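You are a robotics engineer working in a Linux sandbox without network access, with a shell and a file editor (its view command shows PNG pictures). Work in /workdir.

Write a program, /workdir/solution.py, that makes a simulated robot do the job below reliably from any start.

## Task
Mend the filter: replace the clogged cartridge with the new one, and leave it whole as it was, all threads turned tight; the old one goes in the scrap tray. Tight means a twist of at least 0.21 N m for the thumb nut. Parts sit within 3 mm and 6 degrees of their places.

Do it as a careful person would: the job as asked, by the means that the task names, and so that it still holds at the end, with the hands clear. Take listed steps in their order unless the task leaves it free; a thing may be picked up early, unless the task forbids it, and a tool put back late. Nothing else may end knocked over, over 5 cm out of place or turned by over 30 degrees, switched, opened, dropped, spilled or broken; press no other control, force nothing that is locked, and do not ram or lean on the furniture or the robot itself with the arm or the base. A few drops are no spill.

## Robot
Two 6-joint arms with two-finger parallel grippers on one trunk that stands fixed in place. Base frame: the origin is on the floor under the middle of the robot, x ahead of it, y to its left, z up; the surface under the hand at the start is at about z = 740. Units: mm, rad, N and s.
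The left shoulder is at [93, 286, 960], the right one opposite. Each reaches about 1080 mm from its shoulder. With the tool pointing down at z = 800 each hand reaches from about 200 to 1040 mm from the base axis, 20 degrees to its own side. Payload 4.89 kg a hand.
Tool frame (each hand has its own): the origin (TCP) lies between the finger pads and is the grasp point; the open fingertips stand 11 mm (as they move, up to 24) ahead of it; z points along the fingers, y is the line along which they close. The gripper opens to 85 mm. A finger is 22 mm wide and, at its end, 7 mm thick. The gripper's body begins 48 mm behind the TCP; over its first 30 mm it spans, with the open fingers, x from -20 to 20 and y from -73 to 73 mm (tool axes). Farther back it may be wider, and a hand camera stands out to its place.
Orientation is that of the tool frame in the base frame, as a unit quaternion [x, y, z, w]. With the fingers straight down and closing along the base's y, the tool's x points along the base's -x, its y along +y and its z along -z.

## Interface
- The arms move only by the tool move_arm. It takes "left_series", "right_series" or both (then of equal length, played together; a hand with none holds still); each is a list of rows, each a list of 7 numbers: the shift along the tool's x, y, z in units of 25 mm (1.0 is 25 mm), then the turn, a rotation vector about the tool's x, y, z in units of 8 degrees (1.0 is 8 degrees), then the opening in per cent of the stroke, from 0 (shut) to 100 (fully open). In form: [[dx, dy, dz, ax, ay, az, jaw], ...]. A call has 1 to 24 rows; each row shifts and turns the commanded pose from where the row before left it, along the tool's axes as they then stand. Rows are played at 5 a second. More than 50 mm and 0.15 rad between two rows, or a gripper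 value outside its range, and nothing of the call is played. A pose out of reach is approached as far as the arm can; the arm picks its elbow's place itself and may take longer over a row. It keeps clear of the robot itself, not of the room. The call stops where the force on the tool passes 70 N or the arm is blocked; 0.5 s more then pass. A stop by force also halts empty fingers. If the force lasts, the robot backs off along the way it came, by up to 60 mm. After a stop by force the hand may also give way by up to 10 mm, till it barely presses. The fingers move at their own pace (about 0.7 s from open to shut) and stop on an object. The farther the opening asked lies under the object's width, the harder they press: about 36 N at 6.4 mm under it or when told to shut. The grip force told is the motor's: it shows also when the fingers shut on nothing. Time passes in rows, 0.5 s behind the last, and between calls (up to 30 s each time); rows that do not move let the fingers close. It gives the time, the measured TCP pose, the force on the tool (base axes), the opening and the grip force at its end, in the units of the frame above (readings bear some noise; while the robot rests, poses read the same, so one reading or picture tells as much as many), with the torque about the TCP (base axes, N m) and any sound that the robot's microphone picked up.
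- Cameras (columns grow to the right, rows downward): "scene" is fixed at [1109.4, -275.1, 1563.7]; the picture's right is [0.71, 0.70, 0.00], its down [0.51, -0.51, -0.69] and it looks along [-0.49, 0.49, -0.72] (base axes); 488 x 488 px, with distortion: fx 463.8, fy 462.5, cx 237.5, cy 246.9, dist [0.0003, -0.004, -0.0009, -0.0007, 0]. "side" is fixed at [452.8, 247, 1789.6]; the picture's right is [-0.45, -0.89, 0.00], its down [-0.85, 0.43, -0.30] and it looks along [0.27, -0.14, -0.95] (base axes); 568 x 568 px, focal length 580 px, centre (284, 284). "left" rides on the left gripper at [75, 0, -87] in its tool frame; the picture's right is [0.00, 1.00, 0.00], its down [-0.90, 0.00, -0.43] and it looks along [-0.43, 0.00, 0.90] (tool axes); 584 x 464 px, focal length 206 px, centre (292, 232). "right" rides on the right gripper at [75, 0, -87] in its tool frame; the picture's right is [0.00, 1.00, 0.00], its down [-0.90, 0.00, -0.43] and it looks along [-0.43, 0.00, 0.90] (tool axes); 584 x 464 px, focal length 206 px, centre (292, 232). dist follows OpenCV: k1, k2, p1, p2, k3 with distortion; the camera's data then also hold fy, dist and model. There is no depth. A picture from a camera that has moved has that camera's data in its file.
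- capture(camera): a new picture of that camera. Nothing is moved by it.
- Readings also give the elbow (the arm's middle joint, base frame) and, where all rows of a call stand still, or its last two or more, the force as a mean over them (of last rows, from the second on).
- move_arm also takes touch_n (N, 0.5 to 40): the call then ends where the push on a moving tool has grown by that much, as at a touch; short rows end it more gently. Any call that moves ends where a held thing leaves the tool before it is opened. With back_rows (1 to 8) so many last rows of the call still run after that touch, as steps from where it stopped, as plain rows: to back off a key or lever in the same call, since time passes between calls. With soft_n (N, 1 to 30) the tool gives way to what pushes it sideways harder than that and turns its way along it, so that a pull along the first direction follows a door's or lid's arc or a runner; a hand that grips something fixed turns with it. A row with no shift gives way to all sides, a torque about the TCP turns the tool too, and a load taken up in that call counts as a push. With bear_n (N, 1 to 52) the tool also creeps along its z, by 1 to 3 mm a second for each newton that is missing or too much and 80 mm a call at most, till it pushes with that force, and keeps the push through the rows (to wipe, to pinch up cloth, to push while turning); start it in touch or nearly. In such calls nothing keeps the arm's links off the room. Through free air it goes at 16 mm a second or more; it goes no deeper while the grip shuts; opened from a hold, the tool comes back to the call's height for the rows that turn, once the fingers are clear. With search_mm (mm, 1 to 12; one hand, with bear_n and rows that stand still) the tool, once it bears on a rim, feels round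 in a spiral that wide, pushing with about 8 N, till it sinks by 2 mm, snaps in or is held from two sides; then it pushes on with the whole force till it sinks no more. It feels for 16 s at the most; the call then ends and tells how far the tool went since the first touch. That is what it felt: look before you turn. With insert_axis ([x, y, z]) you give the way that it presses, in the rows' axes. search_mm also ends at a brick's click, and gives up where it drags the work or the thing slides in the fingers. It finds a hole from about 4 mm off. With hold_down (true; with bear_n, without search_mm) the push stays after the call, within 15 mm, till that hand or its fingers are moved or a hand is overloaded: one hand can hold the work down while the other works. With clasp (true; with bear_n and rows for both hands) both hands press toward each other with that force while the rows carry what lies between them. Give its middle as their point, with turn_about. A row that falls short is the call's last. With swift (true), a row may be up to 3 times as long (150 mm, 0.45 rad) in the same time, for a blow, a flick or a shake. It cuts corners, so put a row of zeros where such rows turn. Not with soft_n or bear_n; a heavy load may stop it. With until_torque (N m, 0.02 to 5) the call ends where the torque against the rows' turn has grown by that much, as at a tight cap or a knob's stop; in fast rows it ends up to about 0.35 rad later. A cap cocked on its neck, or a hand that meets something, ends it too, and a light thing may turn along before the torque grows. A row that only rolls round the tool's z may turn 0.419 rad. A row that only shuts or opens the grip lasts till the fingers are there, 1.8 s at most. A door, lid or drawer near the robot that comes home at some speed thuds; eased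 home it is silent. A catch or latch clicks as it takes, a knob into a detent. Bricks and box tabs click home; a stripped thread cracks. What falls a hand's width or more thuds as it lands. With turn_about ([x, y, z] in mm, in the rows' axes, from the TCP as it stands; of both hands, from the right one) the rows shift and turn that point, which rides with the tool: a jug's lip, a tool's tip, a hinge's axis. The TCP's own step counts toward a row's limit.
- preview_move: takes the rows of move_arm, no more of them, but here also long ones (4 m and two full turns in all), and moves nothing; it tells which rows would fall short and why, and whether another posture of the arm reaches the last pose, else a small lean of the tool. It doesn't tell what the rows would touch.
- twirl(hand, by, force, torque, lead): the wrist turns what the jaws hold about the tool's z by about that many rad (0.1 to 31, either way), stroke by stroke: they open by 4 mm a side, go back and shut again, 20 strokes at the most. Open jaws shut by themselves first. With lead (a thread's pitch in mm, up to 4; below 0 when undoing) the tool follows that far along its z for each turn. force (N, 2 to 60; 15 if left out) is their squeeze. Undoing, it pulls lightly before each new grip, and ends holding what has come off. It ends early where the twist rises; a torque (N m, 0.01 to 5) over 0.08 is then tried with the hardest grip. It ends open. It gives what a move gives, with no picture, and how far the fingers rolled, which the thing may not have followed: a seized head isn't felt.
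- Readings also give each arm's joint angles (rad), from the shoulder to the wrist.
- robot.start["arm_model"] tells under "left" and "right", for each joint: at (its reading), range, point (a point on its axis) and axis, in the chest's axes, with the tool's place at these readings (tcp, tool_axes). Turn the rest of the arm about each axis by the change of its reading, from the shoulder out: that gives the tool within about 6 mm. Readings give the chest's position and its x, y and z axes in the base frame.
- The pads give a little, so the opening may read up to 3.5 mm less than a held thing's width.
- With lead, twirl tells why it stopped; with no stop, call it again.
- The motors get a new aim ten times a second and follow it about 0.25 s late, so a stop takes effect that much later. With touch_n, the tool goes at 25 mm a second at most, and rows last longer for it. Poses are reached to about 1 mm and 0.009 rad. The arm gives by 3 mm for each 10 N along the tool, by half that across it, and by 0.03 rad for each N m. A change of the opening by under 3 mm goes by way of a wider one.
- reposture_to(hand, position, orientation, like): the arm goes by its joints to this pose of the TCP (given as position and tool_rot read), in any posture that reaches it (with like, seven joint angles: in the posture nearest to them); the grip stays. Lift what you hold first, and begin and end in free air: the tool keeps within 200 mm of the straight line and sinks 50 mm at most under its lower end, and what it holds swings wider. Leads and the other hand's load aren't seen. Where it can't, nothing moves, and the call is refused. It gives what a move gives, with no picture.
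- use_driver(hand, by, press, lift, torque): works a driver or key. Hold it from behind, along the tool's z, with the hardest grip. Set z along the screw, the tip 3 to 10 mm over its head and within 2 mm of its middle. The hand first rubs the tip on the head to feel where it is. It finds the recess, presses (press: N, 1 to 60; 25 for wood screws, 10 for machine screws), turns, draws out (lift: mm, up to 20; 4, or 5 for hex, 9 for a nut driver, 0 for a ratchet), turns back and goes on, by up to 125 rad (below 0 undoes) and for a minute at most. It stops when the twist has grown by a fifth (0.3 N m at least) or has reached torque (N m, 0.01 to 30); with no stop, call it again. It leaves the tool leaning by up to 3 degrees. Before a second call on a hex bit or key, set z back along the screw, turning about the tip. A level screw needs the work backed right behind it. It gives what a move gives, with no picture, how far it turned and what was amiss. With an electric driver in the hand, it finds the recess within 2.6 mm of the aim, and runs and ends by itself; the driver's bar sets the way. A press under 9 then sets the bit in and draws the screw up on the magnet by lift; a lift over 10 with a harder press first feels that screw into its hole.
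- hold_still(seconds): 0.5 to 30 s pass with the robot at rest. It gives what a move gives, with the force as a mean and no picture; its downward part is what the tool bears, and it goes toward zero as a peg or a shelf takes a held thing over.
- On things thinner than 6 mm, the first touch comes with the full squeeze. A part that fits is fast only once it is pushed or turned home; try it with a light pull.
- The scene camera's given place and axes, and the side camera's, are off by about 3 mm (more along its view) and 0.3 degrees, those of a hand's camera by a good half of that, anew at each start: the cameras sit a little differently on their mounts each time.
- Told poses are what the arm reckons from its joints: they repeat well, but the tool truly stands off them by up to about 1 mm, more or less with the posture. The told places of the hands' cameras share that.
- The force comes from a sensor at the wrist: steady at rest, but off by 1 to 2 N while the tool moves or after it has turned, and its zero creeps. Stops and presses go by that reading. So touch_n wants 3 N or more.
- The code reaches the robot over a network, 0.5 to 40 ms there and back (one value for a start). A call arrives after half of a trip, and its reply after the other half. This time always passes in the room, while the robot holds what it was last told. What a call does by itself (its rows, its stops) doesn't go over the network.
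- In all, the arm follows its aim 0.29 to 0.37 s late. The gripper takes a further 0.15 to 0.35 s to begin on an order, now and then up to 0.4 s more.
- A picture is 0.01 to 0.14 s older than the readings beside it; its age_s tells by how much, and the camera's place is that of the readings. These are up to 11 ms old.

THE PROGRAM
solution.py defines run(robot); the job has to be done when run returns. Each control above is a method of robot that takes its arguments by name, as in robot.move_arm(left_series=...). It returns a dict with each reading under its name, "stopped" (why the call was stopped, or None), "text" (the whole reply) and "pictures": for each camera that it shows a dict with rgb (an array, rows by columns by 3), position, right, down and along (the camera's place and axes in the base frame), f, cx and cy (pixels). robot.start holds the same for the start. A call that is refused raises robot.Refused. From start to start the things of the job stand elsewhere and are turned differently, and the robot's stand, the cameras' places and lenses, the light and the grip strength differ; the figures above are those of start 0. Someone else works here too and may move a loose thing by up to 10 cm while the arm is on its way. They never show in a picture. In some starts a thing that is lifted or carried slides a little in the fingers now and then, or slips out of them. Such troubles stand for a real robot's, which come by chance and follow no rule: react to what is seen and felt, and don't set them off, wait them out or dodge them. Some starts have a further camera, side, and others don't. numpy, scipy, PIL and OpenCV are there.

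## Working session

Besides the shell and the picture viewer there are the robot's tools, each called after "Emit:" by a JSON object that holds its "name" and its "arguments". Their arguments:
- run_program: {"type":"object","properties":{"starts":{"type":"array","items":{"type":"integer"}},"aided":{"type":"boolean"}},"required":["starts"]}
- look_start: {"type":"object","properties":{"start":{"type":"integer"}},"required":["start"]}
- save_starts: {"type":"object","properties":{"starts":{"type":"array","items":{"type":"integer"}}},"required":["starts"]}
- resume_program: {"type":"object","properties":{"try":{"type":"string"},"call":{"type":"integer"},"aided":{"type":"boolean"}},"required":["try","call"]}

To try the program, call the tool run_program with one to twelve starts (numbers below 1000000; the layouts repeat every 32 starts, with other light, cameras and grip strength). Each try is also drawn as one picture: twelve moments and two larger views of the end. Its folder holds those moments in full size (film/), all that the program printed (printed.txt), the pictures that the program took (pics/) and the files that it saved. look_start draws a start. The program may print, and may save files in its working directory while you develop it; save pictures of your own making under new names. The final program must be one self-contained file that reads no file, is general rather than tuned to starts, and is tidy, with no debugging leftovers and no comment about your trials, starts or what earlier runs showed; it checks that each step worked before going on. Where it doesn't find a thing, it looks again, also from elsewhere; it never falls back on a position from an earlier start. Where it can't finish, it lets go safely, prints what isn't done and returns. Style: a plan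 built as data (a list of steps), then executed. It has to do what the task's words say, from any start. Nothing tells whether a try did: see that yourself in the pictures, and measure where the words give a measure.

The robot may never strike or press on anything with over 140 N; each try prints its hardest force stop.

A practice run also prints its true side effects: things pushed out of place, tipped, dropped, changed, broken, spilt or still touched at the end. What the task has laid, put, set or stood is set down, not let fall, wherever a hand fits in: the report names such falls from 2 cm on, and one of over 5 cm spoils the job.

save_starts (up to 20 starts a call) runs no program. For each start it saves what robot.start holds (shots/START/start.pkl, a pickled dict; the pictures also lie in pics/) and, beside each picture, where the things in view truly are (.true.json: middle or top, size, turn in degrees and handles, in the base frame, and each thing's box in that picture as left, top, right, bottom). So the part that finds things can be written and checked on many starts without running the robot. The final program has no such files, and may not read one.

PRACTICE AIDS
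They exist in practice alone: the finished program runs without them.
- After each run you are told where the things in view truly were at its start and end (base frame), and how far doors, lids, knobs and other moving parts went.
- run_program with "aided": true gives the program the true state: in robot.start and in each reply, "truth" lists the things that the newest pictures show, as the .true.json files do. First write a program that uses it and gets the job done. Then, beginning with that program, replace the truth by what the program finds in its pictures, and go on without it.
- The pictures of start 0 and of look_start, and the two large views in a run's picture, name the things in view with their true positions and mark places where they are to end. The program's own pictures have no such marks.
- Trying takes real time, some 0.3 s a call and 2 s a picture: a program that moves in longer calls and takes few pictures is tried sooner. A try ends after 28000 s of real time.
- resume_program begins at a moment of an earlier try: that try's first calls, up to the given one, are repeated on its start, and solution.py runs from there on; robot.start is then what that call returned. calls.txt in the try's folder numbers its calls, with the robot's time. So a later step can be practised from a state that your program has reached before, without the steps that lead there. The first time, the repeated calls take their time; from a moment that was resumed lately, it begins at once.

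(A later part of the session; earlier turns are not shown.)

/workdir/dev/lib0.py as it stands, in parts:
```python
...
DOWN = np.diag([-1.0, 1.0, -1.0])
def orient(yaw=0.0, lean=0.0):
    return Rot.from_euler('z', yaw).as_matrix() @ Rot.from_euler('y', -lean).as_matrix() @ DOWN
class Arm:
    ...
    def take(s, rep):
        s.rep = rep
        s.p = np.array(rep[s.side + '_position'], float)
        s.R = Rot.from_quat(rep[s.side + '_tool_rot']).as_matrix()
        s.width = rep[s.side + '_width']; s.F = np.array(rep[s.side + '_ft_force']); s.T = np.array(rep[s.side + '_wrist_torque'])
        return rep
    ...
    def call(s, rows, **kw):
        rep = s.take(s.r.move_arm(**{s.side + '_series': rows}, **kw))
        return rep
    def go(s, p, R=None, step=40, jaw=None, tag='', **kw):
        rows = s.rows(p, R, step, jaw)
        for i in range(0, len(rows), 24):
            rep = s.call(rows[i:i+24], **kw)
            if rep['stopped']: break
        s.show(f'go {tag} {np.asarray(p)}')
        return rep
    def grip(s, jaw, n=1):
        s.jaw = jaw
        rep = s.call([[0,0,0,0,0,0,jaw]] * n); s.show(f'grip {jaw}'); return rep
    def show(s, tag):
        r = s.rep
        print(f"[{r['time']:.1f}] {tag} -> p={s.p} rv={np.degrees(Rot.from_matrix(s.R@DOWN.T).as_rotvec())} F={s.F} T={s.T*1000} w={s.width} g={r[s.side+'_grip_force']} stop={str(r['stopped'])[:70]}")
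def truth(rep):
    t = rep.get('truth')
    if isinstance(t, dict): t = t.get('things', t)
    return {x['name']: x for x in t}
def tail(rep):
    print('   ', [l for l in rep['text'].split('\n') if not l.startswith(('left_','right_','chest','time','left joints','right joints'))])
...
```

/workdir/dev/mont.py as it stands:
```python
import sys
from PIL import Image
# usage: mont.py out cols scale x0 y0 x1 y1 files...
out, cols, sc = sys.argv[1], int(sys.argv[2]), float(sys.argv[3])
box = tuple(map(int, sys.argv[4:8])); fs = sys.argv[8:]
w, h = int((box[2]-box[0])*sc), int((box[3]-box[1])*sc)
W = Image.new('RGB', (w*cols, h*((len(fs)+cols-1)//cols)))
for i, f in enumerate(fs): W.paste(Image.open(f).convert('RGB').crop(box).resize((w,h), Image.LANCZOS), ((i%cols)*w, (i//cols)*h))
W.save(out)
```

Emit:
{"name": "resume_program", "arguments": {"try": "005_start0", "call": 34, "aided": true}}

```text
start 0: the program ran to its end; ended at 290 s after 43 calls; force stops 0; side effects: wf cartridge is still touched; picture: runs/006_start0/film.png
truly, at the start (base frame, mm): new cartridge middle [730.0, 32.0, 775.0], turned 153.0 degrees; filter bowl middle [810.0, 200.0, 820.0], turned -90.0 degrees; thumb nut middle [810.0, 200.0, 876.0], turned -90.0 degrees; clogged cartridge middle [810.0, 200.0, 809.0], turned -90.0 degrees; scrap top [621.0, 23.0, 744.0], turned -89.0 degrees; scrap tray middle [621.0, 23.0, 755.0], turned -89.0 degrees
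truly, at the end (base frame, mm): new cartridge middle [810.0, 199.0, 809.0], turned 153.0 degrees; press plate middle [700.0, 281.0, 746.0], turned -90.0 degrees; filter bowl middle [809.0, 400.0, 787.0], turned -90.0 degrees; thumb nut middle [700.0, 380.0, 749.0], turned -90.0 degrees; clogged cartridge middle [620.0, 23.0, 779.0], turned -90.0 degrees; scrap top [621.0, 23.0, 744.0], turned -89.0 degrees; leaflet middle [1056.0, 250.0, 873.0], turned -86.0 degrees; scrap tray middle [621.0, 23.0, 755.0], turned -89.0 degrees
.0], 0, -90.0), 'filter bo': ([809.0, 400.0, 787.0], 0, -90.0), 'thumb nut': ([700.0, 380.0, 749.0], 0, -90.0), 'clogged c': ([620.0, 23.0, 779.0], 0, -90.0)}
[274.1] go  [750. 200. 870.] -> p=[750.2 200.2 870.9] rv=[  0.12 -34.55   0.  ] F=[ 0.2 -0.5  2.5] T=[ 50. 240.  70.] w=59.2 g=0.1 stop=None
    truth {'new cartr': ([730.0, 32.0, 775.0], 0, 153.0), 'press pla': ([700.0, 281.0, 746.0], 0, -90.0), 'filter bo': ([809.0, 400.0, 787.0], 0, -90.0), 'thumb nut': ([700.0, 380.0, 749.0], 0, -90.0), 'clogged c': ([620.0, 23.0, 779.0], 0, -90.0)}
[275.8] go  [730  32 930] -> p=[730.1  31.1 929.9] rv=[0.34 0.23 0.11] F=[ 0.3 -0.3 -1.3] T=[ 50.  60. -10.] w=59.2 g=0.0 stop=None
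[276.8] go  [730  32 860] -> p=[730.   32.4 859.4] rv=[-0.23  0.    0.11] F=[ 0.8 -0.3 -0.1] T=[ 30. 130. -10.] w=59.2 g=0.1 stop=None
    truth {'new cartr': ([730.0, 32.0, 775.0], 0, 153.0), 'press pla': ([700.0, 281.0, 746.0], 0, -90.0), 'filter bo': ([809.0, 400.0, 787.0], 0, -90.0), 'thumb nut': ([700.0, 380.0, 749.0], 0, -90.0), 'clogged c': ([620.0, 23.0, 779.0], 0, -90.0)}
[277.9] go  [730  32 811] -> p=[730.3  32.3 811.3] rv=[-0.23  0.    0.11] F=[ 0.  -0.3  0. ] T=[40. 10. 20.] w=59.2 g=0.0 stop=None
[280.1] grip 0 -> p=[730.3  32.4 811.1] rv=[-0.34  0.    0.11] F=[ 0.5  0.2 -0.1] T=[-10.  60.   0.] w=40.4 g=35.9 stop=None
    truth {'new cartr': ([730.0, 32.0, 775.0], 0, 153.0), 'filter bo': ([809.0, 400.0, 787.0], 0, -90.0), 'thumb nut': ([700.0, 380.0, 749.0], 0, -90.0), 'clogged c': ([620.0, 23.0, 779.0], 0, -90.0)}
[281.5] go  [730  32 965] -> p=[730.2  30.8 964.8] rv=[ 0.11  0.34 -0.46] F=[ 0.1 -0.2 -1.3] T=[ 40.  10. -20.] w=40.4 g=35.4 stop=None
[283.2] go  [810. 200. 965.] -> p=[809.1 200.6 965.9] rv=[ 0.46 -0.11  0.11] F=[ 0.  -0.8 -1.5] T=[120.   0. -10.] w=40.4 g=35.6 stop=None
    truth {'new cartr': ([809.0, 201.0, 930.0], 1, 153.0), 'press pla': ([700.0, 281.0, 746.0], 0, -90.0), 'filter bo': ([809.0, 400.0, 787.0], 0, -90.0), 'thumb nut': ([700.0, 380.0, 749.0], 0, -90.0), 'clogged c': ([620.0, 23.0, 779.0], 0, -90.0)}
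[290.0] go  [810. 200. 835.] -> p=[810.4 199.5 844.9] rv=[-0.23 -0.11  0.11] F=[0.2 0.  0.8] T=[-10. -30. -10.] w=40.4 g=35.9 stop=stopped in row 3 (left hand): the force on the tool changed by as much
    truth {'new cartr': ([810.0, 199.0, 809.0], 0, 153.0), 'press pla': ([700.0, 281.0, 746.0], 0, -90.0), 'filter bo': ([809.0, 400.0, 787.0], 0, -90.0), 'thumb nut': ([700.0, 380.0, 749.0], 0, -90.0), 'clogged c': ([620.0, 23.0, 779.0], 0, -90.0)}
```

```bash
cd /workdir; grep -v truth runs/006_start0/printed.txt | head -18 | cut -c1-150;  ls runs/006_start0/pics/*left.png | tail -15 | tr '\n' ' '; F=($(ls runs/006_start0/pics/*left.png | tail -14)); python3 dev/mont.py /tmp/a.png 4 1.7 202 130 382 340 ${F[1]} ${F[2]} ${F[5]} ${F[6]} ${F[7]} ${F[8]} ${F[9]} ${F[10]} ${F[12]} ${F[13]} ${F[3]} ${F[0]}
```

```text
[241.9] go  [810. 200. 910.] -> p=[809.5 199.7 909.7] rv=[ 0.23 -0.46 -0.23] F=[-0.4 -0.1 -0.4] T=[ 30. -60. -10.] w=51.1 g=0.1 stop=None
[242.7] go  [810. 200. 870.] -> p=[810.3 200.6 870.5] rv=[0.   0.46 0.  ] F=[-0.3  0.1  0. ] T=[-20. -50.   0.] w=51.1 g=0.0 stop=None
[244.7] grip 0 -> p=[810.1 200.6 870.3] rv=[0.   0.46 0.  ] F=[ 0.   0.3 -0.1] T=[-60. -30. -10.] w=36.8 g=35.8 stop=None
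[246.8] go  [810. 200. 930.] -> p=[809.7 199.5 930.6] rv=[ 0.   -0.34  0.  ] F=[-0.1 -0.2 -0.6] T=[ 20. -30. -20.] w=36.8 g=36.1 stop=None
[248.2] go  [700 280 930] -> p=[700.1 279.4 929.4] rv=[-0.34  0.23  0.  ] F=[ 0.4 -0.3 -0.2] T=[ 50.  50. -10.] w=36.8 g=35.4 stop=None
[249.7] go  [700 280 780] -> p=[700.  280.9 780.3] rv=[0.11 0.11 0.  ] F=[ 0.6  0.2 -0.1] T=[-30.  80.   0.] w=36.8 g=35.3 stop=None
[251.5] go  [700 280 760] -> p=[700.  280.6 766.2] rv=[0.11 0.11 0.  ] F=[-0.2 -0.4  0.1] T=[ 50. -60.  10.] w=36.8 g=36.5 stop=stopped in row 6 (left
[252.8] grip 65 -> p=[700.  280.6 766.2] rv=[0.11 0.11 0.  ] F=[-0.3 -0.2 -0.3] T=[ 30. -50.  10.] w=55.9 g=0.0 stop=None
[254.4] go  [700 280 930] -> p=[699.2 279.4 930.1] rv=[ 0.11 -0.11  0.  ] F=[-0.6 -0.4 -0.5] T=[ 70. -80. -10.] w=60.0 g=0.1 stop=None
[255.9] go  [810. 200. 930.] -> p=[810.  199.9 930.4] rv=[0.23 0.11 0.  ] F=[-1.1 -0.5 -0.7] T=[  70. -140.   10.] w=60.0 g=0.1 stop=None
[257.2] go  [810. 200. 845.] -> p=[810.5 199.8 845.4] rv=[-0.34 -0.34  0.  ] F=[-0.8 -0.2  0.2] T=[  20. -100.    0.] w=60.0 g=0.1 stop=None
[259.4] grip 0 -> p=[810.7 199.8 845.1] rv=[-0.23 -0.34  0.  ] F=[-0.6 -0.2 -0.2] T=[ 60. -90.  10.] w=40.0 g=35.5 stop=None
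[262.4] go  [810. 200. 965.] -> p=[810.3 199.9 965.1] rv=[0.11 0.   0.  ] F=[-0.9 -0.3 -1.6] T=[  50. -130.    0.] w=40.0 g=36.1 stop=None
[264.5] go  [621  23 965] -> p=[621.3  22.2 965.9] rv=[-0.11  0.11  0.  ] F=[-0.5 -0.1 -1.1] T=[ 10. -60.   0.] w=40.0 g=36.3 stop=None
[266.0] go  [621  23 830] -> p=[621.7  22.9 830.4] rv=[-0.23  0.11  0.  ] F=[-0.5 -0.2 -0.6] T=[ 40. -70.  10.] w=40.0 g=35.5 stop=None
[267.7] go  [621  23 800] -> p=[621.5  23.2 815. ] rv=[-0.11  0.11  0.  ] F=[-0.2 -0.1  1.3] T=[40. 10. 10.] w=40.0 g=36.0 stop=stopped in row 6 (left
[269.0] grip 70 -> p=[621.5  23.2 815. ] rv=[-0.23  0.11  0.  ] F=[0.7 0.  0.1] T=[-10. 100.  10.] w=59.2 g=0.0 stop=None
[270.3] go  [621  23 930] -> p=[619.9  22.2 930. ] rv=[ 0.23 -0.34  0.  ] F=[ 0.2  0.  -0.8] T=[10. 30.  0.] w=59.5 g=0.1 stop=None
runs/006_start0/pics/049_left.png runs/006_start0/pics/051_left.png runs/006_start0/pics/056_left.png runs/006_start0/pics/059_left.png runs/006_start0/pics/061_left.png runs/006_start0/pics/064_left.png runs/006_start0/pics/066_left.png runs/006_start0/pics/072_left.png runs/006_start0/pics/075_left.png runs/006_start0/pics/077_left.png runs/006_start0/pics/080_left.png runs/006_start0/pics/083_left.png runs/006_start0/pics/087_left.png runs/006_start0/pics/090_left.png 
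```

View /tmp/a.png

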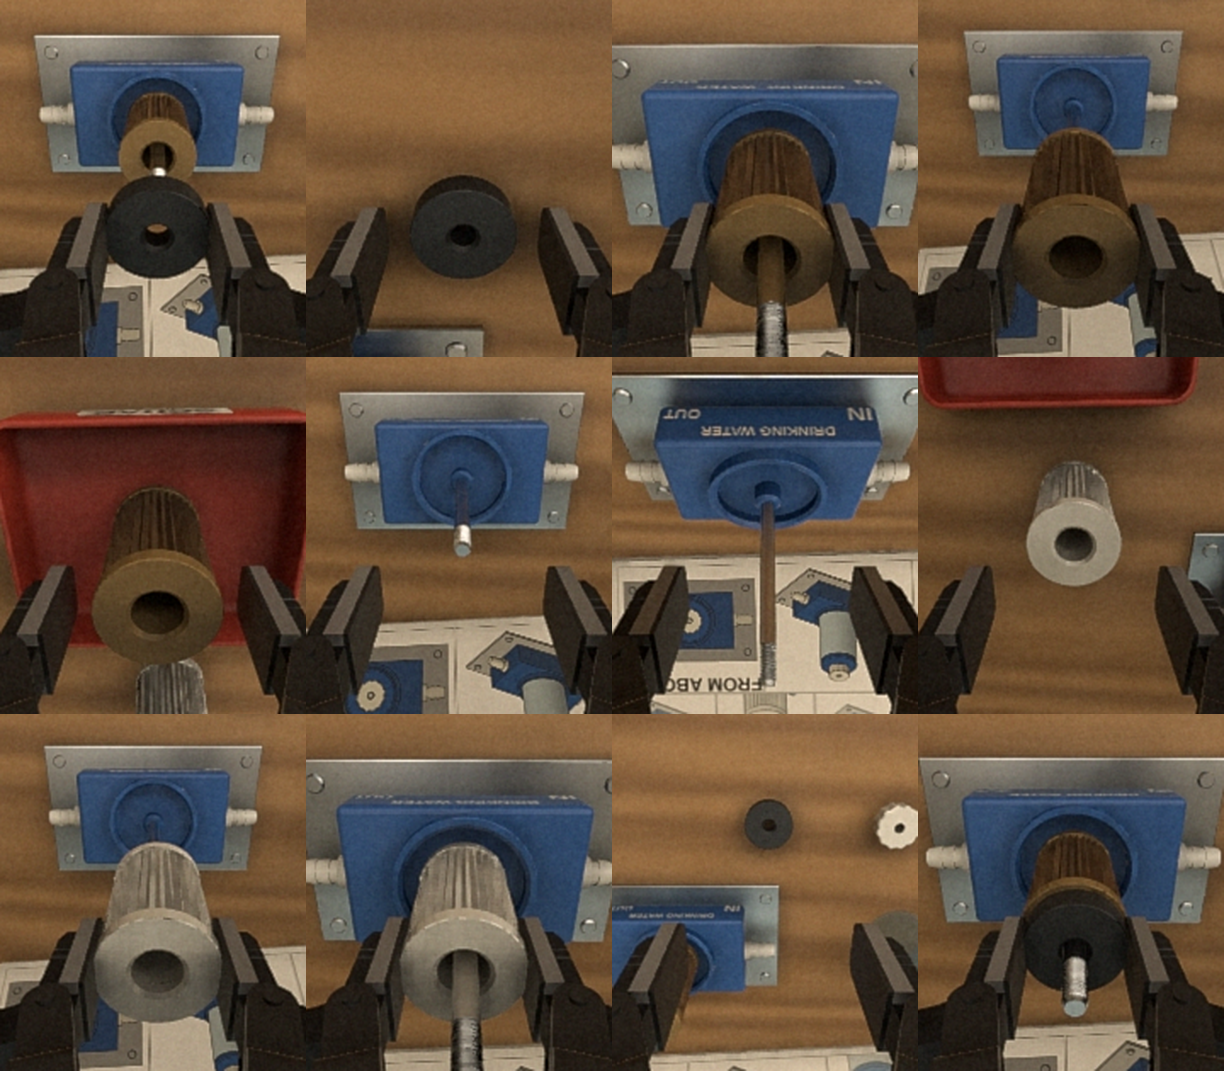

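```bash
cd /workdir; cat dev/lib0.py > solution.py; cat >> solution.py <<'EOF'
def run(robot):
    rep = robot.hold_still(seconds=1)
    robot.start.update(rep)
    a = Arm(robot, 'left')
    c = np.array([810,200.])
    R = orient(0)
    def cap():
        t = truth(robot.capture(camera='left')); print('     ', {k[:5]:(v['centre'],v['tilt']) for k,v in t.items() if k in ('thumb nut','press plate','filter bowl')})
    a.grip(70); a.go([*c, 930], R)
    a.go([700, 281, 930], R, jaw=62); a.go([700,281,800],R); a.go([700,281,766],R); a.grip(0)
    a.go([700, 281, 930], R); a.go([*c, 930], R); a.go([*c,915],R, step=10); cap()
    a.go([*c, 860], R, touch_n=3, step=4); a.grip(62); cap()
    a.go([*c, 930], R, jaw=100); a.go([809,400,930],R); a.go([809,400,831],R); a.grip(0)
    a.go([809,400,990],R); a.go([*c, 990], R); a.go([*c, 900], R, step=10); cap()
    a.go([*c, 855], R, touch_n=3, step=4); a.grip(100); cap()
    a.go([*c, 930], R, jaw=60); a.go([700,380,930],R); a.go([700,380,800],R); a.go([700,380,766],R); a.grip(0)
    a.go([700,380,930],R); a.go([*c, 930], R); a.go([*c, 915], R, step=10); cap()
    a.go([*c, 890], R, touch_n=3, step=3); cap()
    for k in range(4):
        rep = a.take(robot.twirl(hand='left', by=31, lead=1.25, torque=0.3)); tail(rep); a.show('twirl')
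        cap()
        if rep['stopped']: break
EOF
```

```text
(no output)
```

Emit:
{"name": "resume_program", "arguments": {"try": "006_start0", "call": 77, "aided": true}}

```text
start 0: the program ran to its end; ended at 512 s after 42 calls; force stops 0; side effects: none; picture: runs/007_start0/film.png
truly, at the start (base frame, mm): new cartridge middle [730.0, 32.0, 775.0], turned 153.0 degrees; filter bowl middle [810.0, 200.0, 820.0], turned -90.0 degrees; thumb nut middle [810.0, 200.0, 876.0], turned -90.0 degrees; clogged cartridge middle [810.0, 200.0, 809.0], turned -90.0 degrees; scrap top [621.0, 23.0, 744.0], turned -89.0 degrees; scrap tray middle [621.0, 23.0, 755.0], turned -89.0 degrees
truly, at the end (base frame, mm): new cartridge middle [810.0, 199.0, 809.0], turned 153.0 degrees; filter bowl middle [810.0, 200.0, 820.0], turned -90.0 degrees; thumb nut middle [810.0, 200.0, 876.0], turned -115.0 degrees; clogged cartridge middle [620.0, 23.0, 779.0], turned -90.0 degrees; scrap top [621.0, 23.0, 744.0], turned -89.0 degrees; leaflet middle [1056.0, 250.0, 873.0], turned -86.0 degrees; scrap tray middle [621.0, 23.0, 755.0], turned -89.0 degrees
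  [810. 200. 930.] -> p=[809.4 199.9 929.9] rv=[0.11 0.11 0.  ] F=[-0.3  0.4 -0.8] T=[-50. -40. -20.] w=51.1 g=0.1 stop=None
[328.8] go  [700 380 930] -> p=[699.8 379.8 929.8] rv=[-0.23 -0.23  0.  ] F=[ 0.3  0.1 -0.3] T=[-10.  40.   0.] w=51.1 g=0.2 stop=None
[330.5] go  [700 380 800] -> p=[700.5 380.  800.1] rv=[0.23 0.23 0.  ] F=[ 0.   0.3 -0.2] T=[-40.  10.   0.] w=51.1 g=0.0 stop=None
[331.4] go  [700 380 766] -> p=[699.6 380.2 766. ] rv=[-0.23 -0.11  0.  ] F=[ 0.   0.3 -0.2] T=[-30.   0. -10.] w=51.1 g=0.0 stop=None
[333.5] grip 0 -> p=[699.4 380.1 766.2] rv=[-0.23 -0.23  0.  ] F=[ 0.2  0.1 -0.4] T=[-40.  20. -10.] w=32.9 g=35.9 stop=None
[335.2] go  [700 380 930] -> p=[700.2 379.9 930.1] rv=[0.23 0.23 0.  ] F=[-0.5  0.  -0.8] T=[  0. -50. -10.] w=32.9 g=36.0 stop=None
[337.9] go  [810. 200. 930.] -> p=[810.9 200.6 930.7] rv=[-0.11  0.    0.11] F=[-0.3  0.3 -0.6] T=[-60. -40. -20.] w=32.9 g=36.0 stop=None
[339.9] go  [810. 200. 915.] -> p=[809.9 199.1 914.5] rv=[-0.11  0.    0.11] F=[-0.1 -0.1 -0.1] T=[  0. -10.   0.] w=32.9 g=36.0 stop=None
      {'press': ([810.0, 200.0, 850.0], 0), 'filte': ([810.0, 200.0, 821.0], 0), 'thumb': ([810.0, 199.0, 898.0], 1)}
[341.9] go  [810. 200. 890.] -> p=[809.7 200.1 900.6] rv=[-0.11 -0.11  0.11] F=[-0.2  0.   1.1] T=[ 50. -80.  30.] w=32.9 g=35.7 stop=stopped in row 7 (left hand): the force on the tool changed by as much
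      {'press': ([810.0, 200.0, 850.0], 0), 'filte': ([810.0, 200.0, 821.0], 0), 'thumb': ([810.0, 200.0, 883.0], 0)}
    ['fingers rolled: 18.5', 'strokes: 7']
[408.6] twirl -> p=[809.6 200.  898. ] rv=[  -0.65   -0.81 -159.96] F=[-7.2  0.5 -1.9] T=[ -200. -1030.    10.] w=48.8 g=0.1 stop=None
      {'press': ([810.0, 200.0, 850.0], 0), 'filte': ([810.0, 200.0, 821.0], 0), 'thumb': ([810.0, 200.0, 880.0], 0)}
    ['fingers rolled: 15.708', 'strokes: 6']
[475.4] twirl -> p=[810.  199.9 895.1] rv=[  -0.33    0.16 -160.08] F=[-7.2  0.4 -1.8] T=[ -190. -1020.     0.] w=48.8 g=0.0 stop=None
      {'press': ([810.0, 200.0, 850.0], 0), 'filte': ([810.0, 200.0, 821.0], 0), 'thumb': ([810.0, 200.0, 877.0], 0)}
    ['fingers rolled: 3.508', 'strokes: 4', 'stopped: the twist at the wrist rose to the torque asked for']
[511.9] twirl -> p=[809.9 199.9 894.5] rv=[  0.23   1.04 -24.96] F=[-1.3 -0.2 -0.4] T=[   0. -180.  -10.] w=48.8 g=0.1 stop=the twist at the wrist rose to the torque asked for
      {'press': ([810.0, 200.0, 850.0], 0), 'filte': ([810.0, 200.0, 820.0], 0), 'thumb': ([810.0, 200.0, 876.0], 0)}
```

```bash
cd /workdir; tail -3 runs/007_start0/calls.txt; grep -v "^   " runs/007_start0/printed.txt | sed -n '9,22p' | cut -c1-140; cat dev/lib0.py > solution.py; cat >> solution.py <<'EOF'
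def run(robot):
    rep = robot.hold_still(seconds=1)
    robot.start.update(rep)
    a = Arm(robot, 'left'); a.jaw = 55
    c = np.array([810,200.])
    R = orient(0)
    def cap():
        t = truth(robot.capture(camera='left')); print('     ', {k[:5]:(v['centre'],v['yaw']) for k,v in t.items() if k in ('thumb nut',)})
        return t
    def short(tag):
        print(tag, a.p, np.round(np.degrees(Rot.from_matrix(a.R@DOWN.T).as_rotvec()),2), a.F, a.T*1000, a.width, a.rep['stopped'])
    a.go([*c, 892], orient(-0.436)); a.grip(0)
    for k in range(6):
        a.call([[0,0,0,0,0,0.25,0],[0,0,0,0,0,0,0],[0,0,0,0,0,0,0]]); short('turn')
    t = cap(); print(t.get('leaflet'))
    a.grip(55); short('open'); cap()
    a.go([*c, 940], R)
    for d in (0.5,0.5,0.5,-0.5,-0.5,-0.5,0.2,0.2,0,0):
        a.call([[-d/25,d/25,0,0,0,0,55]]); short(f'step {d}')
    a.go([620,130,1000], orient(0), jaw=60)
    b = Arm(robot, 'right')
    Rb = orient(np.pi/2, 1.13)
    b.go([620,-130,1120], Rb); robot.capture(camera='right')
    a.go([620,130,1000], orient(np.pi/2)); robot.capture(camera='right')
EOF
```

```text
117 475.4 s capture
118 511.9 s twirl
119 511.9 s capture
[304.2] go  [810. 200. 915.] -> p=[810.5 200.6 915.3] rv=[ 0.   -0.46  0.  ] F=[0.1 0.2 0.4] T=[-30.  20.   0.] w=36.8 g=35.9 stop=None
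[307.6] go  [810. 200. 860.] -> p=[810.2 200.3 869.5] rv=[-0.23 -0.11  0.  ] F=[ 0.2 -0.5  0.4] T=[20. 30.  0.] w=36.8 g=36.1 stop=stopped i
[309.1] grip 62 -> p=[810.2 200.3 869.5] rv=[-0.23 -0.11  0.  ] F=[ 0.1 -0.3 -0.9] T=[60. 20.  0.] w=52.8 g=0.1 stop=None
[310.2] go  [810. 200. 930.] -> p=[810.1 199.8 929.4] rv=[0.11 0.23 0.  ] F=[-0.3 -0.2 -1.1] T=[ 30. -40. -20.] w=84.8 g=0.0 stop=None
[312.1] go  [809 400 930] -> p=[808.7 400.  930.8] rv=[0.   0.23 0.  ] F=[ 0.4 -0.2 -0.9] T=[ 40.  60. -10.] w=84.8 g=0.2 stop=None
[313.3] go  [809 400 831] -> p=[809.7 400.4 830.7] rv=[ 0.   -0.34  0.  ] F=[-0.2 -0.1 -0.1] T=[ 20. -20.   0.] w=84.8 g=0.1 stop=None
[315.4] grip 0 -> p=[809.5 400.4 830.5] rv=[ 0.   -0.34  0.  ] F=[ 0.   0.5 -0.2] T=[-40.   0. -10.] w=56.9 g=35.6 stop=None
[316.9] go  [809 400 990] -> p=[809.2 400.1 989.9] rv=[0.11 0.11 0.  ] F=[ 0.2 -0.1 -2.4] T=[ 20.  20. -20.] w=56.9 g=35.5 stop=None
[318.8] go  [810. 200. 990.] -> p=[810.2 199.8 990.8] rv=[0.11 0.11 0.  ] F=[ 0.3  0.5 -1.5] T=[-90.  40.   0.] w=56.9 g=35.3 stop=None
[321.4] go  [810. 200. 900.] -> p=[810.3 199.9 899.4] rv=[-0.34 -0.23  0.  ] F=[ 0.1 -0.1 -1. ] T=[20. 30.  0.] w=56.9 g=35.6 stop=None
[324.3] go  [810. 200. 855.] -> p=[810.6 199.8 864.6] rv=[0.11 0.11 0.  ] F=[-0.3  0.   0.5] T=[-10. -80. -10.] w=56.9 g=35.2 stop=stopped i
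[325.8] grip 100 -> p=[810.6 199.9 864.6] rv=[0.11 0.11 0.  ] F=[-0.2  0.1 -0.1] T=[-20. -20. -10.] w=85.2 g=0.0 stop=None
[326.9] go  [810. 200. 930.] -> p=[809.4 199.9 929.9] rv=[0.11 0.11 0.  ] F=[-0.3  0.4 -0.8] T=[-50. -40. -20.] w=51.1 g=0.1 stop=None
[328.8] go  [700 380 930] -> p=[699.8 379.8 929.8] rv=[-0.23 -0.23  0.  ] F=[ 0.3  0.1 -0.3] T=[-10.  40.   0.] w=51.1 g=0.2 stop=None
```

Emit:
{"name": "resume_program", "arguments": {"try": "007_start0", "call": 118, "aided": true}}

```text
start 0: the program ran to its end; ended at 545 s after 28 calls; force stops 0; side effects: none; picture: runs/008_start0/film.png
truly, at the start (base frame, mm): new cartridge middle [730.0, 32.0, 775.0], turned 153.0 degrees; filter bowl middle [810.0, 200.0, 820.0], turned -90.0 degrees; thumb nut middle [810.0, 200.0, 876.0], turned -90.0 degrees; clogged cartridge middle [810.0, 200.0, 809.0], turned -90.0 degrees; scrap top [621.0, 23.0, 744.0], turned -89.0 degrees; scrap tray middle [621.0, 23.0, 755.0], turned -89.0 degrees
truly, at the end (base frame, mm): new cartridge middle [810.0, 199.0, 809.0], turned 153.0 degrees; press plate middle [810.0, 200.0, 850.0], turned -90.0 degrees; filter bowl middle [810.0, 200.0, 820.0], turned -90.0 degrees; thumb nut middle [810.0, 200.0, 876.0], turned -124.0 degrees; clogged cartridge middle [620.0, 23.0, 779.0], turned -90.0 degrees; scrap top [621.0, 23.0, 744.0], turned -89.0 degrees; scrap tray middle [621.0, 23.0, 755.0], turned -89.0 degrees
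=32.9 g=35.7 stop=None
turn [809.8 200.1 892. ] [  0.12   0.12 -26.24] [-1.7  1.2 -0.1] [ 120. -190.  370.] 32.9 None
turn [809.7 200.1 891.9] [  0.12   0.12 -28.35] [-3.3 -1.6  0.1] [ -50. -350.  310.] 32.9 None
turn [809.7 200.1 891.7] [  0.12   0.12 -30.16] [-3.3 -0.6  0.3] [-350. -100.  300.] 32.9 None
turn [809.7 200.1 891.6] [  0.12   0.12 -32.41] [-0.2  0.8 -0.5] [ 180. -360.  410.] 32.9 None
turn [809.7 200.1 891.5] [  0.12   0.   -34.19] [-1.4 -0.8 -0.5] [-380.   50.  320.] 32.9 None
turn [809.7 200.1 891.5] [  0.12   0.   -36.22] [-2.1 -1.2 -0.3] [-220.   70.  370.] 33.1 None
      {'thumb': ([810.0, 200.0, 876.0], -124.0)}
{'name': 'leaflet', 'centre': [1056.0, 250.0, 873.0], 'size': [420.0, 193.0, 265.0], 'yaw': -86.0, 'tilt': 0, 'foot_top_z': [740.0, 1005.0]}
[525.9] grip 55 -> p=[809.9 200.1 892.2] rv=[  0.12   0.   -36.83] F=[-1.8 -0.1 -0.6] T=[ -30. -260.    0.] w=46.8 g=0.1 stop=None
open [809.9 200.1 892.2] [  0.12   0.   -36.83] [-1.8 -0.1 -0.6] [ -30. -260.    0.] 46.8 None
      {'thumb': ([810.0, 200.0, 876.0], -124.0)}
[527.5] go  [810. 200. 940.] -> p=[809.6 199.9 940.3] rv=[0.   0.   0.11] F=[ 0.8  0.  -0.8] T=[  0. 100. -10.] w=46.8 g=0.1 stop=None
step 0.5 [810.4 200.6 940.2] [0.   0.11 0.  ] [ 0.6 -0.3 -0.5] [ 50.  90. -10.] 46.8 None
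step 0.5 [811.1 201.3 940.1] [0.   0.11 0.  ] [ 0.7 -0.6 -0.2] [ 90.  80. -20.] 46.8 None
step 0.5 [811.1 201.3 940.1] [0.   0.11 0.  ] [ 0.6 -0.4 -0.3] [ 60.  90. -10.] 46.8 None
step -0.5 [811.1 201.3 940.1] [0.   0.11 0.  ] [ 0.7 -0.5  0. ] [ 70.  90. -20.] 46.8 None
step -0.5 [810.5 200.9 940.4] [0. 0. 0.] [ 0.2 -0.4  0. ] [ 60.  20. -10.] 46.8 None
step -0.5 [809.6 200.2 940.4] [0. 0. 0.] [ 0.4 -0.5 -0.3] [ 80.  50. -10.] 46.8 None
step 0.2 [809.6 200.2 940.5] [0.   0.11 0.  ] [ 0.5 -0.5 -0.4] [ 80.  80. -10.] 46.8 None
step 0.2 [810.3 200.8 940.1] [0.   0.11 0.  ] [ 0.4 -0.3 -0.2] [ 50.  50. -10.] 46.8 None
step 0 [810.3 200.8 940.2] [0.   0.11 0.  ] [ 0.5 -0.5 -0.4] [ 70.  60. -10.] 46.8 None
step 0 [810.3 200.8 940.2] [0.   0.11 0.  ] [ 0.5 -0.4 -0.6] [ 50.  60. -10.] 46.8 None
[538.1] go  [ 620  130 1000] -> p=[619.9 129.5 999.7] rv=[ 0.11 -0.11  0.  ] F=[ 0.3 -0.6 -0.2] T=[100.  50. -20.] w=50.9 g=0.1 stop=None
[541.6] go  [ 620 -130 1120] -> p=[ 620.2 -129.6 1119.5] rv=[ 50.26 -50.39  79.51] F=[ 0.7 -0.3 -1.8] T=[290.  40. 210.] w=85.2 g=0.0 stop=None
[544.7] go  [ 620  130 1000] -> p=[620.3 129.4 999.7] rv=[ 0.13  0.13 90.  ] F=[ 5.5 -1.   1. ] T=[230. 770. -10.] w=50.9 g=0.1 stop=None
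```

```bash
cd /workdir; F=($(ls runs/008_start0/pics/*right.png | tail -2)); cat > dev/geo.py <<'EOF'
import json, numpy as np, cv2
def loadcam(f):
    c = json.load(open(f.replace('.png', '.json')))
    c = {k: (np.array(v) if isinstance(v, list) else v) for k, v in c.items()}
    c['rgb'] = cv2.imread(f)[:, :, ::-1].copy()
    return c
def proj(c, P):
    d = np.asarray(P, float) - c['position']
    z = d @ c['along']
    return np.stack([c['cx'] + c['f'] * (d @ c['right']) / z, c['cy'] + c.get('fy', c['f']) * (d @ c['down']) / z], -1)
EOF
python3 - ${F[@]} <<'EOF'
import sys; sys.path.insert(0,'dev')
from geo import *
out=[]
for f in sys.argv[1:]:
    c=loadcam(f)
    xs=np.arange(-150,150,0.6); zs=np.arange(330,-50,-0.6)
    X,Z=np.meshgrid(xs,zs)
    P=np.stack([620+X,130+0*X,1000+Z],-1)
    uv=proj(c,P).astype(np.float32)
    im=cv2.remap(c['rgb'],uv[...,0],uv[...,1],cv2.INTER_CUBIC)
    im=(255*(im/255.)**0.6).astype(np.uint8).copy()
    for x in range(-150,150,50): cv2.line(im,(int((x+150)/.6),0),(int((x+150)/.6),700),(255,255,0),1)
    for z in range(-50,330,50): cv2.line(im,(0,int((330-z)/.6)),(500,int((330-z)/.6)),(255,255,0),1); cv2.putText(im,str(z),(2,int((330-z)/.6)-2),0,.4,(255,0,0))
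    out.append(im)
cv2.imwrite('/tmp/a.png',np.hstack(out)[:,:,::-1])
EOF
```

```text
(no output)
```

View /tmp/a.png

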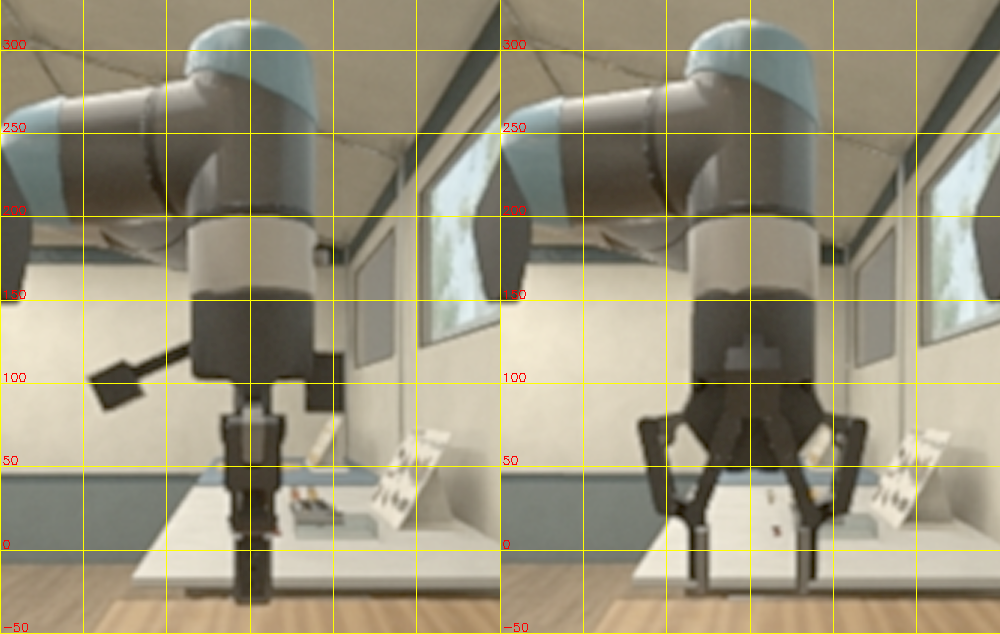

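```bash
cd /workdir; cat > dev/motion.py <<'EOF'
import math
from dataclasses import dataclass

import cv2
import numpy as np
from scipy import ndimage
from scipy.optimize import least_squares
from scipy.spatial.transform import Rotation

UP = np.array([0.0, 0.0, 1.0])
TOOL_DOWN = np.diag([-1.0, 1.0, -1.0])
STROKE = 85.0


class Setback(Exception):
    """A step did not work out; it may be tried again."""


def turn(vector):
    return Rotation.from_rotvec(vector).as_matrix()


def rotvec(matrix):
    return Rotation.from_matrix(matrix).as_rotvec()


def attitude(yaw, lean):
    """Tool axes: fingers down, leaned about the closing line, then turned about the vertical."""
    return turn([0, 0, yaw]) @ turn([0, -lean, 0]) @ TOOL_DOWN


def at_height(point, z):
    return np.array([point[0], point[1], z], float)


def apart(a, b):
    return math.hypot(a[0] - b[0], a[1] - b[1])


class Chain:
    """The arm's joints, for telling what it reaches and where its wrist then is."""

    def __init__(self, start, side):
        model = start["arm_model"][side]
        chest = np.array(start["chest axes"], float)
        origin = np.array(start["chest position"], float)
        live = [i for i, axis in enumerate(model["axis"]) if any(axis)]
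        self.rest = np.array(model["at"])[live]
        self.limits = np.array(model["range"])[live]
        self.points = np.array(model["point"])[live] @ chest + origin
        axes = np.array(model["axis"])[live] @ chest
        self.axes = axes / np.linalg.norm(axes, axis=1, keepdims=True)
        self.tcp = np.array(model["tcp"]) @ chest + origin
        self.tool = (np.array(model["tool_axes"]) @ chest).T
        self.base = self.points[0]

    def forward(self, joints):
        rot, shift = np.eye(3), np.zeros(3)
        points, axes = [], []
        steps = Rotation.from_rotvec(self.axes * (joints - self.rest)[:, None]).as_matrix()
        for point, axis, step in zip(self.points, self.axes, steps):
            points.append(rot @ point + shift)
            axes.append(rot @ axis)
            shift = shift + rot @ (point - step @ point)
            rot = rot @ step
        return np.array(points), np.array(axes), rot @ self.tcp + shift, rot @ self.tool

    def heading(self, point):
        return math.atan2(point[1] - self.base[1], point[0] - self.base[0])

    def solve(self, position, yaw, lean):
        """The joints' places with the tool at this pose, or None where it is out of easy reach."""
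        swing = self.heading(position) - self.heading(self.tcp)
        rest_yaw = math.atan2(-self.tool[0, 1], self.tool[1, 1])
        joints = self.rest.copy()
        joints[0] += swing * self.axes[0, 2]
        joints[-1] += (yaw - rest_yaw - swing) * self.axes[-1, 2]
        low, high = self.limits[:, 0] + 0.12, self.limits[:, 1] - 0.12
        wanted = attitude(yaw, lean)
        for _ in range(25):
            joints = np.clip(joints, low, high)
            points, axes, tcp, tool = self.forward(joints)
            miss = np.r_[position - tcp, 300 * rotvec(wanted @ tool.T)]
            if np.linalg.norm(miss) < 0.5:
                return points
            jacobian = np.c_[np.cross(axes, tcp - points), 300 * axes].T
            step = np.linalg.solve(jacobian.T @ jacobian + 25 * np.eye(len(joints)), jacobian.T @ miss)
            joints = joints + step * min(1.0, 0.4 / np.abs(step).max())
        return None


class Hand:
    """One arm, moved by position, yaw and lean in the base frame."""

    def __init__(self, robot, side):
        self.robot, self.side = robot, side
        self.chain = Chain(robot.start, side)
        self.yaw, self.roll = 0.0, robot.start[side + "_joint angles"][-1]
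        self.read(robot.start)
        self.resync()
        self.opening = min(self.width, STROKE)

    def read(self, reply):
        side = self.side
        self.position = np.array(reply[side + "_position"], float)
        self.axes = Rotation.from_quat(reply[side + "_tool_rot"]).as_matrix()
        self.force = np.array(reply.get(side + "_mean force", reply[side + "_ft_force"]), float)
        self.twist = reply[side + "_wrist_torque"][2]
        self.width = reply[side + "_width"]
        self.rolled = reply[side + "_joint angles"][-1] - self.roll
        self.roll += self.rolled
        self.stopped = reply["stopped"]
        return reply

    def resync(self, yaw=None):
        """Take the measured pose for the commanded one, as after a stop."""
        near = self.yaw if yaw is None else yaw
        measured = math.atan2(-self.axes[0, 1], self.axes[1, 1])
        self.yaw = near + math.remainder(measured - near, math.tau)
        self.lean = math.atan2(-self.axes[2, 0], -self.axes[2, 2])
        self.aim, self.aim_axes = self.position.copy(), self.axes.copy()

    def play(self, rows, **options):
        jaw = float(np.clip(100 * self.opening / STROKE, 0, 100))
        series = [[float(v) for v in row] + [jaw] for row in rows]
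        self.read(self.robot.move_arm(**{self.side + "_series": series}, **options))

    def move(self, position, yaw=None, lean=None, step=40.0, opening=None, touch=None):
        """Go along a straight line; tell whether the whole way was gone."""
        if opening is not None:
            self.opening = opening
        start = np.r_[self.aim, self.yaw, self.lean]
        end = np.r_[position, self.yaw if yaw is None else yaw, self.lean if lean is None else lean]
        way = end - start
        count = max(1, math.ceil(np.linalg.norm(way[:3]) / step), math.ceil(np.linalg.norm(way[3:]) / 0.125))
        poses = [start + way * (k + 1) / count for k in range(count)]
        options = {"touch_n": touch} if touch else {}
        for first in range(0, count, 24):
            rows, yaw_before = [], self.yaw
            for pose in poses[first:first + 24]:
                axes = attitude(*pose[3:])
                shift = self.aim_axes.T @ (pose[:3] - self.aim) / 25
                rows.append(np.r_[shift, np.degrees(rotvec(self.aim_axes.T @ axes)) / 8])
                self.aim, self.aim_axes, self.yaw, self.lean = pose[:3], axes, pose[3], pose[4]
            self.play(rows, **options)
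            if self.stopped or np.linalg.norm(self.position - self.aim) > 4:
                self.resync((yaw_before + self.yaw) / 2)
                return False
        return True

    def grip(self, opening):
        self.opening = opening
        self.play([np.zeros(6)])

    def feel(self):
        self.read(self.robot.hold_still(seconds=0.5))
        return self.force

    def twirl(self, **options):
        reply = self.read(self.robot.twirl(hand=self.side, **options))
        self.resync(self.yaw + self.rolled * self.chain.axes[-1, 2])
        return reply

    def outline(self, position, yaw, lean, opening):
        """Balls (x, y, z, radius) that cover the hand and wrist, or None where it can't reach."""
        joints = self.chain.solve(position, yaw, lean)
        if joints is None:
            return None
        half = opening / 2
        local = [(80, 0, -98, 22), (-45, 0, -100, 22), (0, 0, -72, 24), (0, 0, -130, 42), (0, 0, -190, 42)]
        for sign in (-1, 1):
            local += [(0, sign * (half + 4), z, 10) for z in (12, -4)]
            local += [(0, sign * (half + 16), -30, 18), (0, sign * 56, -62, 20)]
        balls = np.array(local, float)
        balls[:, :3] = balls[:, :3] @ attitude(yaw, lean).T + position
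        return np.r_[balls, np.c_[joints[-3:], np.full(3, 62.0)]]
EOF
cat > dev/aided1.py <<'EOF'

import json, os
np.set_printoptions(precision=1, suppress=True, linewidth=200)
NAMES = {'nut':'thumb nut','bowl':'filter bowl','plate':'press plate','old':'clogged cartridge','new':'new cartridge'}
P = {'nut':(16.5,18,127,7),'bowl':(28.5,93,34,-6),'plate':(18.5,12,104,14),'old':(20.5,70,34,-2),'new':(20.5,70,34,-2)}
def run(robot):
    h = Hand(robot,'left'); o = Hand(robot,'right')
    known = {}; n=[0]; errs=[]
    def upd(rep):
        t = rep.get('truth'); t = t.get('things', t) if isinstance(t, dict) else t
        for x in t:
            c = np.array(x.get('centre', x.get('top')))
            k = x['name']
            if k in known and k != held[1] and np.linalg.norm(known[k]['c']-c) > 2.5: print('   MOVED', k, known[k]['c'], c, x.get('tilt'))
            known[k] = dict(x, c=c)
        return t
    held=[None,None,None]
    def shot(tag):
        rep = robot.capture(camera='left'); t = upd(rep); c = rep['pictures']['left']
        n[0]+=1; f=f'v{n[0]:02d}_{tag}'
        cv2.imwrite(f+'.png', c['rgb'][:,:,::-1])
        json.dump({**{k:(v.tolist() if hasattr(v,'tolist') else v) for k,v in c.items() if k!='rgb'}, 'tcp':h.position.tolist(),'axes':h.axes.tolist(),'width':h.width,'truth':t}, open(f+'.json','w'))
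        if held[0]:
            x = known[held[1]]; off = h.axes.T@(x['c']-h.position)
            if held[2] is None: held[2]=off
            if np.linalg.norm(off-held[2])>1.7 or x['tilt']>2: print('   SLID', tag, off-held[2], 'tilt', x['tilt'], 'w', h.width, 'at', x['c'])
    def mv(p, *a, **k):
        ok = h.move(np.array(p,float), *a, **k)
        if ok: errs.append(h.position-h.aim)
        elif not k.get('touch') or 'changed by as much' not in str(h.stopped): print('   STOP', np.array(p), h.position, h.width, h.stopped)
        if held[0] and h.width < 20:
            shot('lost'); h.grip(85); robot.hold_still(seconds=2); mv_ = h.move(at_height(h.position, 1000)); shot('lost2'); robot.capture(camera='scene')
            print('LOST', held[0], known[held[1]]); raise Setback()
        return ok
    upd(robot.start)
    o.move(np.array([450,-560,1120.]))
    for i,(x,y,l) in enumerate([(640,330,0.2),(640,60,0.2),(600,-120,0.2)]):
        mv([x,y,1100],0,l,opening=85); shot('survey')
    rod = known['thumb nut']['c'].copy(); print('rod',rod, 'leaflet', known.get('leaflet'))
    def obstacles(skip):
        obs=[(rod[0],rod[1],8,885),(rod[0],rod[1],75,782)]
        for k,nm in NAMES.items():
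            if k!=skip and nm in known: obs.append((*known[nm]['c'][:2],P[k][0],known[nm]['c'][2]+P[k][1]/2))
        return np.array(obs)
    def choose(p, top, opening, skip, leans, at_rod=False):
        obs=obstacles(skip)
        if at_rod: obs=obs[[i for i in range(len(obs)) if apart(obs[i],rod)>5 or obs[i][2]>70]]
        for lean in leans:
            for yaw in sorted(np.radians(np.arange(-165,166,15)),key=abs):
                b=h.outline(p,yaw,lean,opening)
                if b is None or h.chain.solve(at_height(p,top),yaw,lean) is None: continue
                d=np.maximum(np.hypot(b[:,None,0]-obs[:,0],b[:,None,1]-obs[:,1])-obs[:,2],0); dz=np.maximum(b[:,None,2]-obs[:,3],0)
                if (np.hypot(d,dz)-b[:,3:]).min()>8: return yaw,lean
        print('NO POSE',p); raise Setback()
    LEANS=np.radians([0,10,20,25,30,35,40,-20,-30,-40])
    def over(p,z,yaw,lean,**k):
        z0=max(z,h.position[2]) if h.chain.solve(at_height(p,h.position[2]),yaw,lean) is not None else z
        if h.position[2]<z-1: mv(at_height(h.aim,z))
        mv(at_height(p,z),yaw,lean,**k)
    def lookdown(c,z,tag):
        for yaw in np.radians([0,-45,45,-90,90,-135,135]):
            p=at_height(c,z)-attitude(yaw,0)@np.array([75,0,0])
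            if h.chain.solve(p,yaw,0) is not None: over(p,z,yaw,0); shot(tag); return
        for lean in np.radians([15,25,35]):
            yaw=h.chain.heading(c); p=at_height(c,z)
            if h.chain.solve(p,yaw,lean) is not None: over(p,z,yaw,lean); shot(tag); return
    def spot():
        best=None
        for dx in range(-200,21,20):
            for dy in range(-100,320,20):
                p=rod+[dx,dy,0]
                if p[0]<known['scrap']['c'][0]-50 and dx<-110: continue
                if apart(p,rod)<150 or apart(p,known['scrap']['c'])<150: continue
                if any(apart(p,known[nm]['c'])<115 for nm in NAMES.values() if nm in known and nm!=held[1]): continue
                s=apart(p,rod+[-60,150,0])
                if best is None or s<best[0]: best=(s,p)
        return best[1]
    def take(k,c,lean,at_rod):
        r,H,seat,g=P[k]; top=c[2]+H/2; p=at_height(c,top+g); z=max(930,883+12+H+g)
        yaw,lean=choose(p,z,2*r+20,k,lean,at_rod)
        over(p,930,yaw,lean,opening=2*r+20); 
        mv(at_height(p,p[2]+45)); shot('pre_'+k); 
        if not at_rod and apart(known[NAMES[k]]['c'],c)>3: return take(k,known[NAMES[k]]['c'],LEANS,False)
        mv(p,touch=6); h.grip(0); held[:]=[k,NAMES[k],None]; shot('held_'+k)
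        print(k,'taken yaw,lean',np.degrees([yaw,lean]),'w',h.width)
        mv(at_height(p,z),step=10 if at_rod else 30); shot('lifted_'+k); return lean
    def put(k,c,floor,at_rod=False):
        r,H,seat,g=P[k]; z=max(930,883+12+H+g); p=at_height(c,floor+H+g)
        yaw,lean=choose(p,z,2*r+20,k,[h.lean],at_rod)
        over(p,z,yaw,lean); shot('over_'+k)
        if k=='old' and apart(known['scrap']['c'],c)>3: return put(k,known['scrap']['c'],floor)
        x=known[NAMES[k]]['c']; off=x-h.position
        if at_rod and np.abs(off[:2]).max()>1.3: p[:2]-=off[:2]; print('   corrected',off); mv(at_height(p,z))
        if not at_rod: mv(p+[0,0,15])
        mv(p-[0,0,8],touch=4,step=5); print(k,'put dz',round(h.position[2]-p[2],1),'F',h.force); shot('down_'+k)
        if k=='nut' and at_rod: return
        h.grip(2*r+20); held[:]=[None,None,None]; mv(at_height(h.aim,max(930,h.aim[2]+30)))
    try:
        for yaw,z,off in [(0,1000,-30),(-1.57,940,-20),(1.57,940,-20),(2.6,960,-75),(-2.6,1000,-75),(0,930,0),(0,930,-75)]:
            p=at_height(rod,z)+attitude(yaw,0)@np.array([off,0,0])
            while h.chain.solve(p,yaw,0) is None: p[0]-=10
            over(p,z,yaw,0); shot('cal')
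        over(rod,930,0,0,opening=0); mv(at_height(rod,895),touch=3,step=2); print('touch nut',h.position); mv(at_height(rod,925)); h.grip(53)
        mv(at_height(rod,892),touch=6)
        for i in range(6):
            rep=h.twirl(by=-31,lead=-1.25)
            if rep['stopped']: break
        print('undo',i,rep['stopped'],h.position,h.width); h.opening=0
        held[:]=['nut','thumb nut',None]; shot('held_nut'); mv(at_height(h.aim,930),step=10); mv(h.aim,0,0); shot('lifted_nut')
        put('nut',spot(),740)
        for k in ('bowl','plate'):
            lookdown(rod,930,'rod'); take(k,at_height(rod,740+P[k][2]+P[k][1]/2),LEANS,True); put(k,spot(),740)
        lean=choose(at_height(known['scrap']['c'],815),965,60,'old',LEANS)[1]
        take('old',at_height(rod,809),[lean],True); put('old',known['scrap']['c'],744)
        for k in ('new','plate','bowl','nut'):
            lookdown(known[NAMES[k]]['c'],930,'find_'+k)
            take(k,known[NAMES[k]]['c'],LEANS if k!='nut' else [0],False); put(k,rod,740+P[k][2]+(7 if k=='nut' else 0),True)
        held[:]=[None,'thumb nut',None]
        for i in range(5):
            rep=h.twirl(by=31,lead=1.25,torque=0.3); print('do',rep.get('fingers rolled'),rep['stopped'],h.position)
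            if rep['stopped']: break
        h.opening=55; mv(at_height(h.aim,930)); mv(h.aim,0,0); shot('end')
    except Setback: pass
    e=np.array(errs); print('errs mean',e.mean(0),'sd',e.std(0),'max',np.abs(e).max(0))
EOF
cat dev/motion.py dev/aided1.py > solution.py
```

```text
(no output)
```

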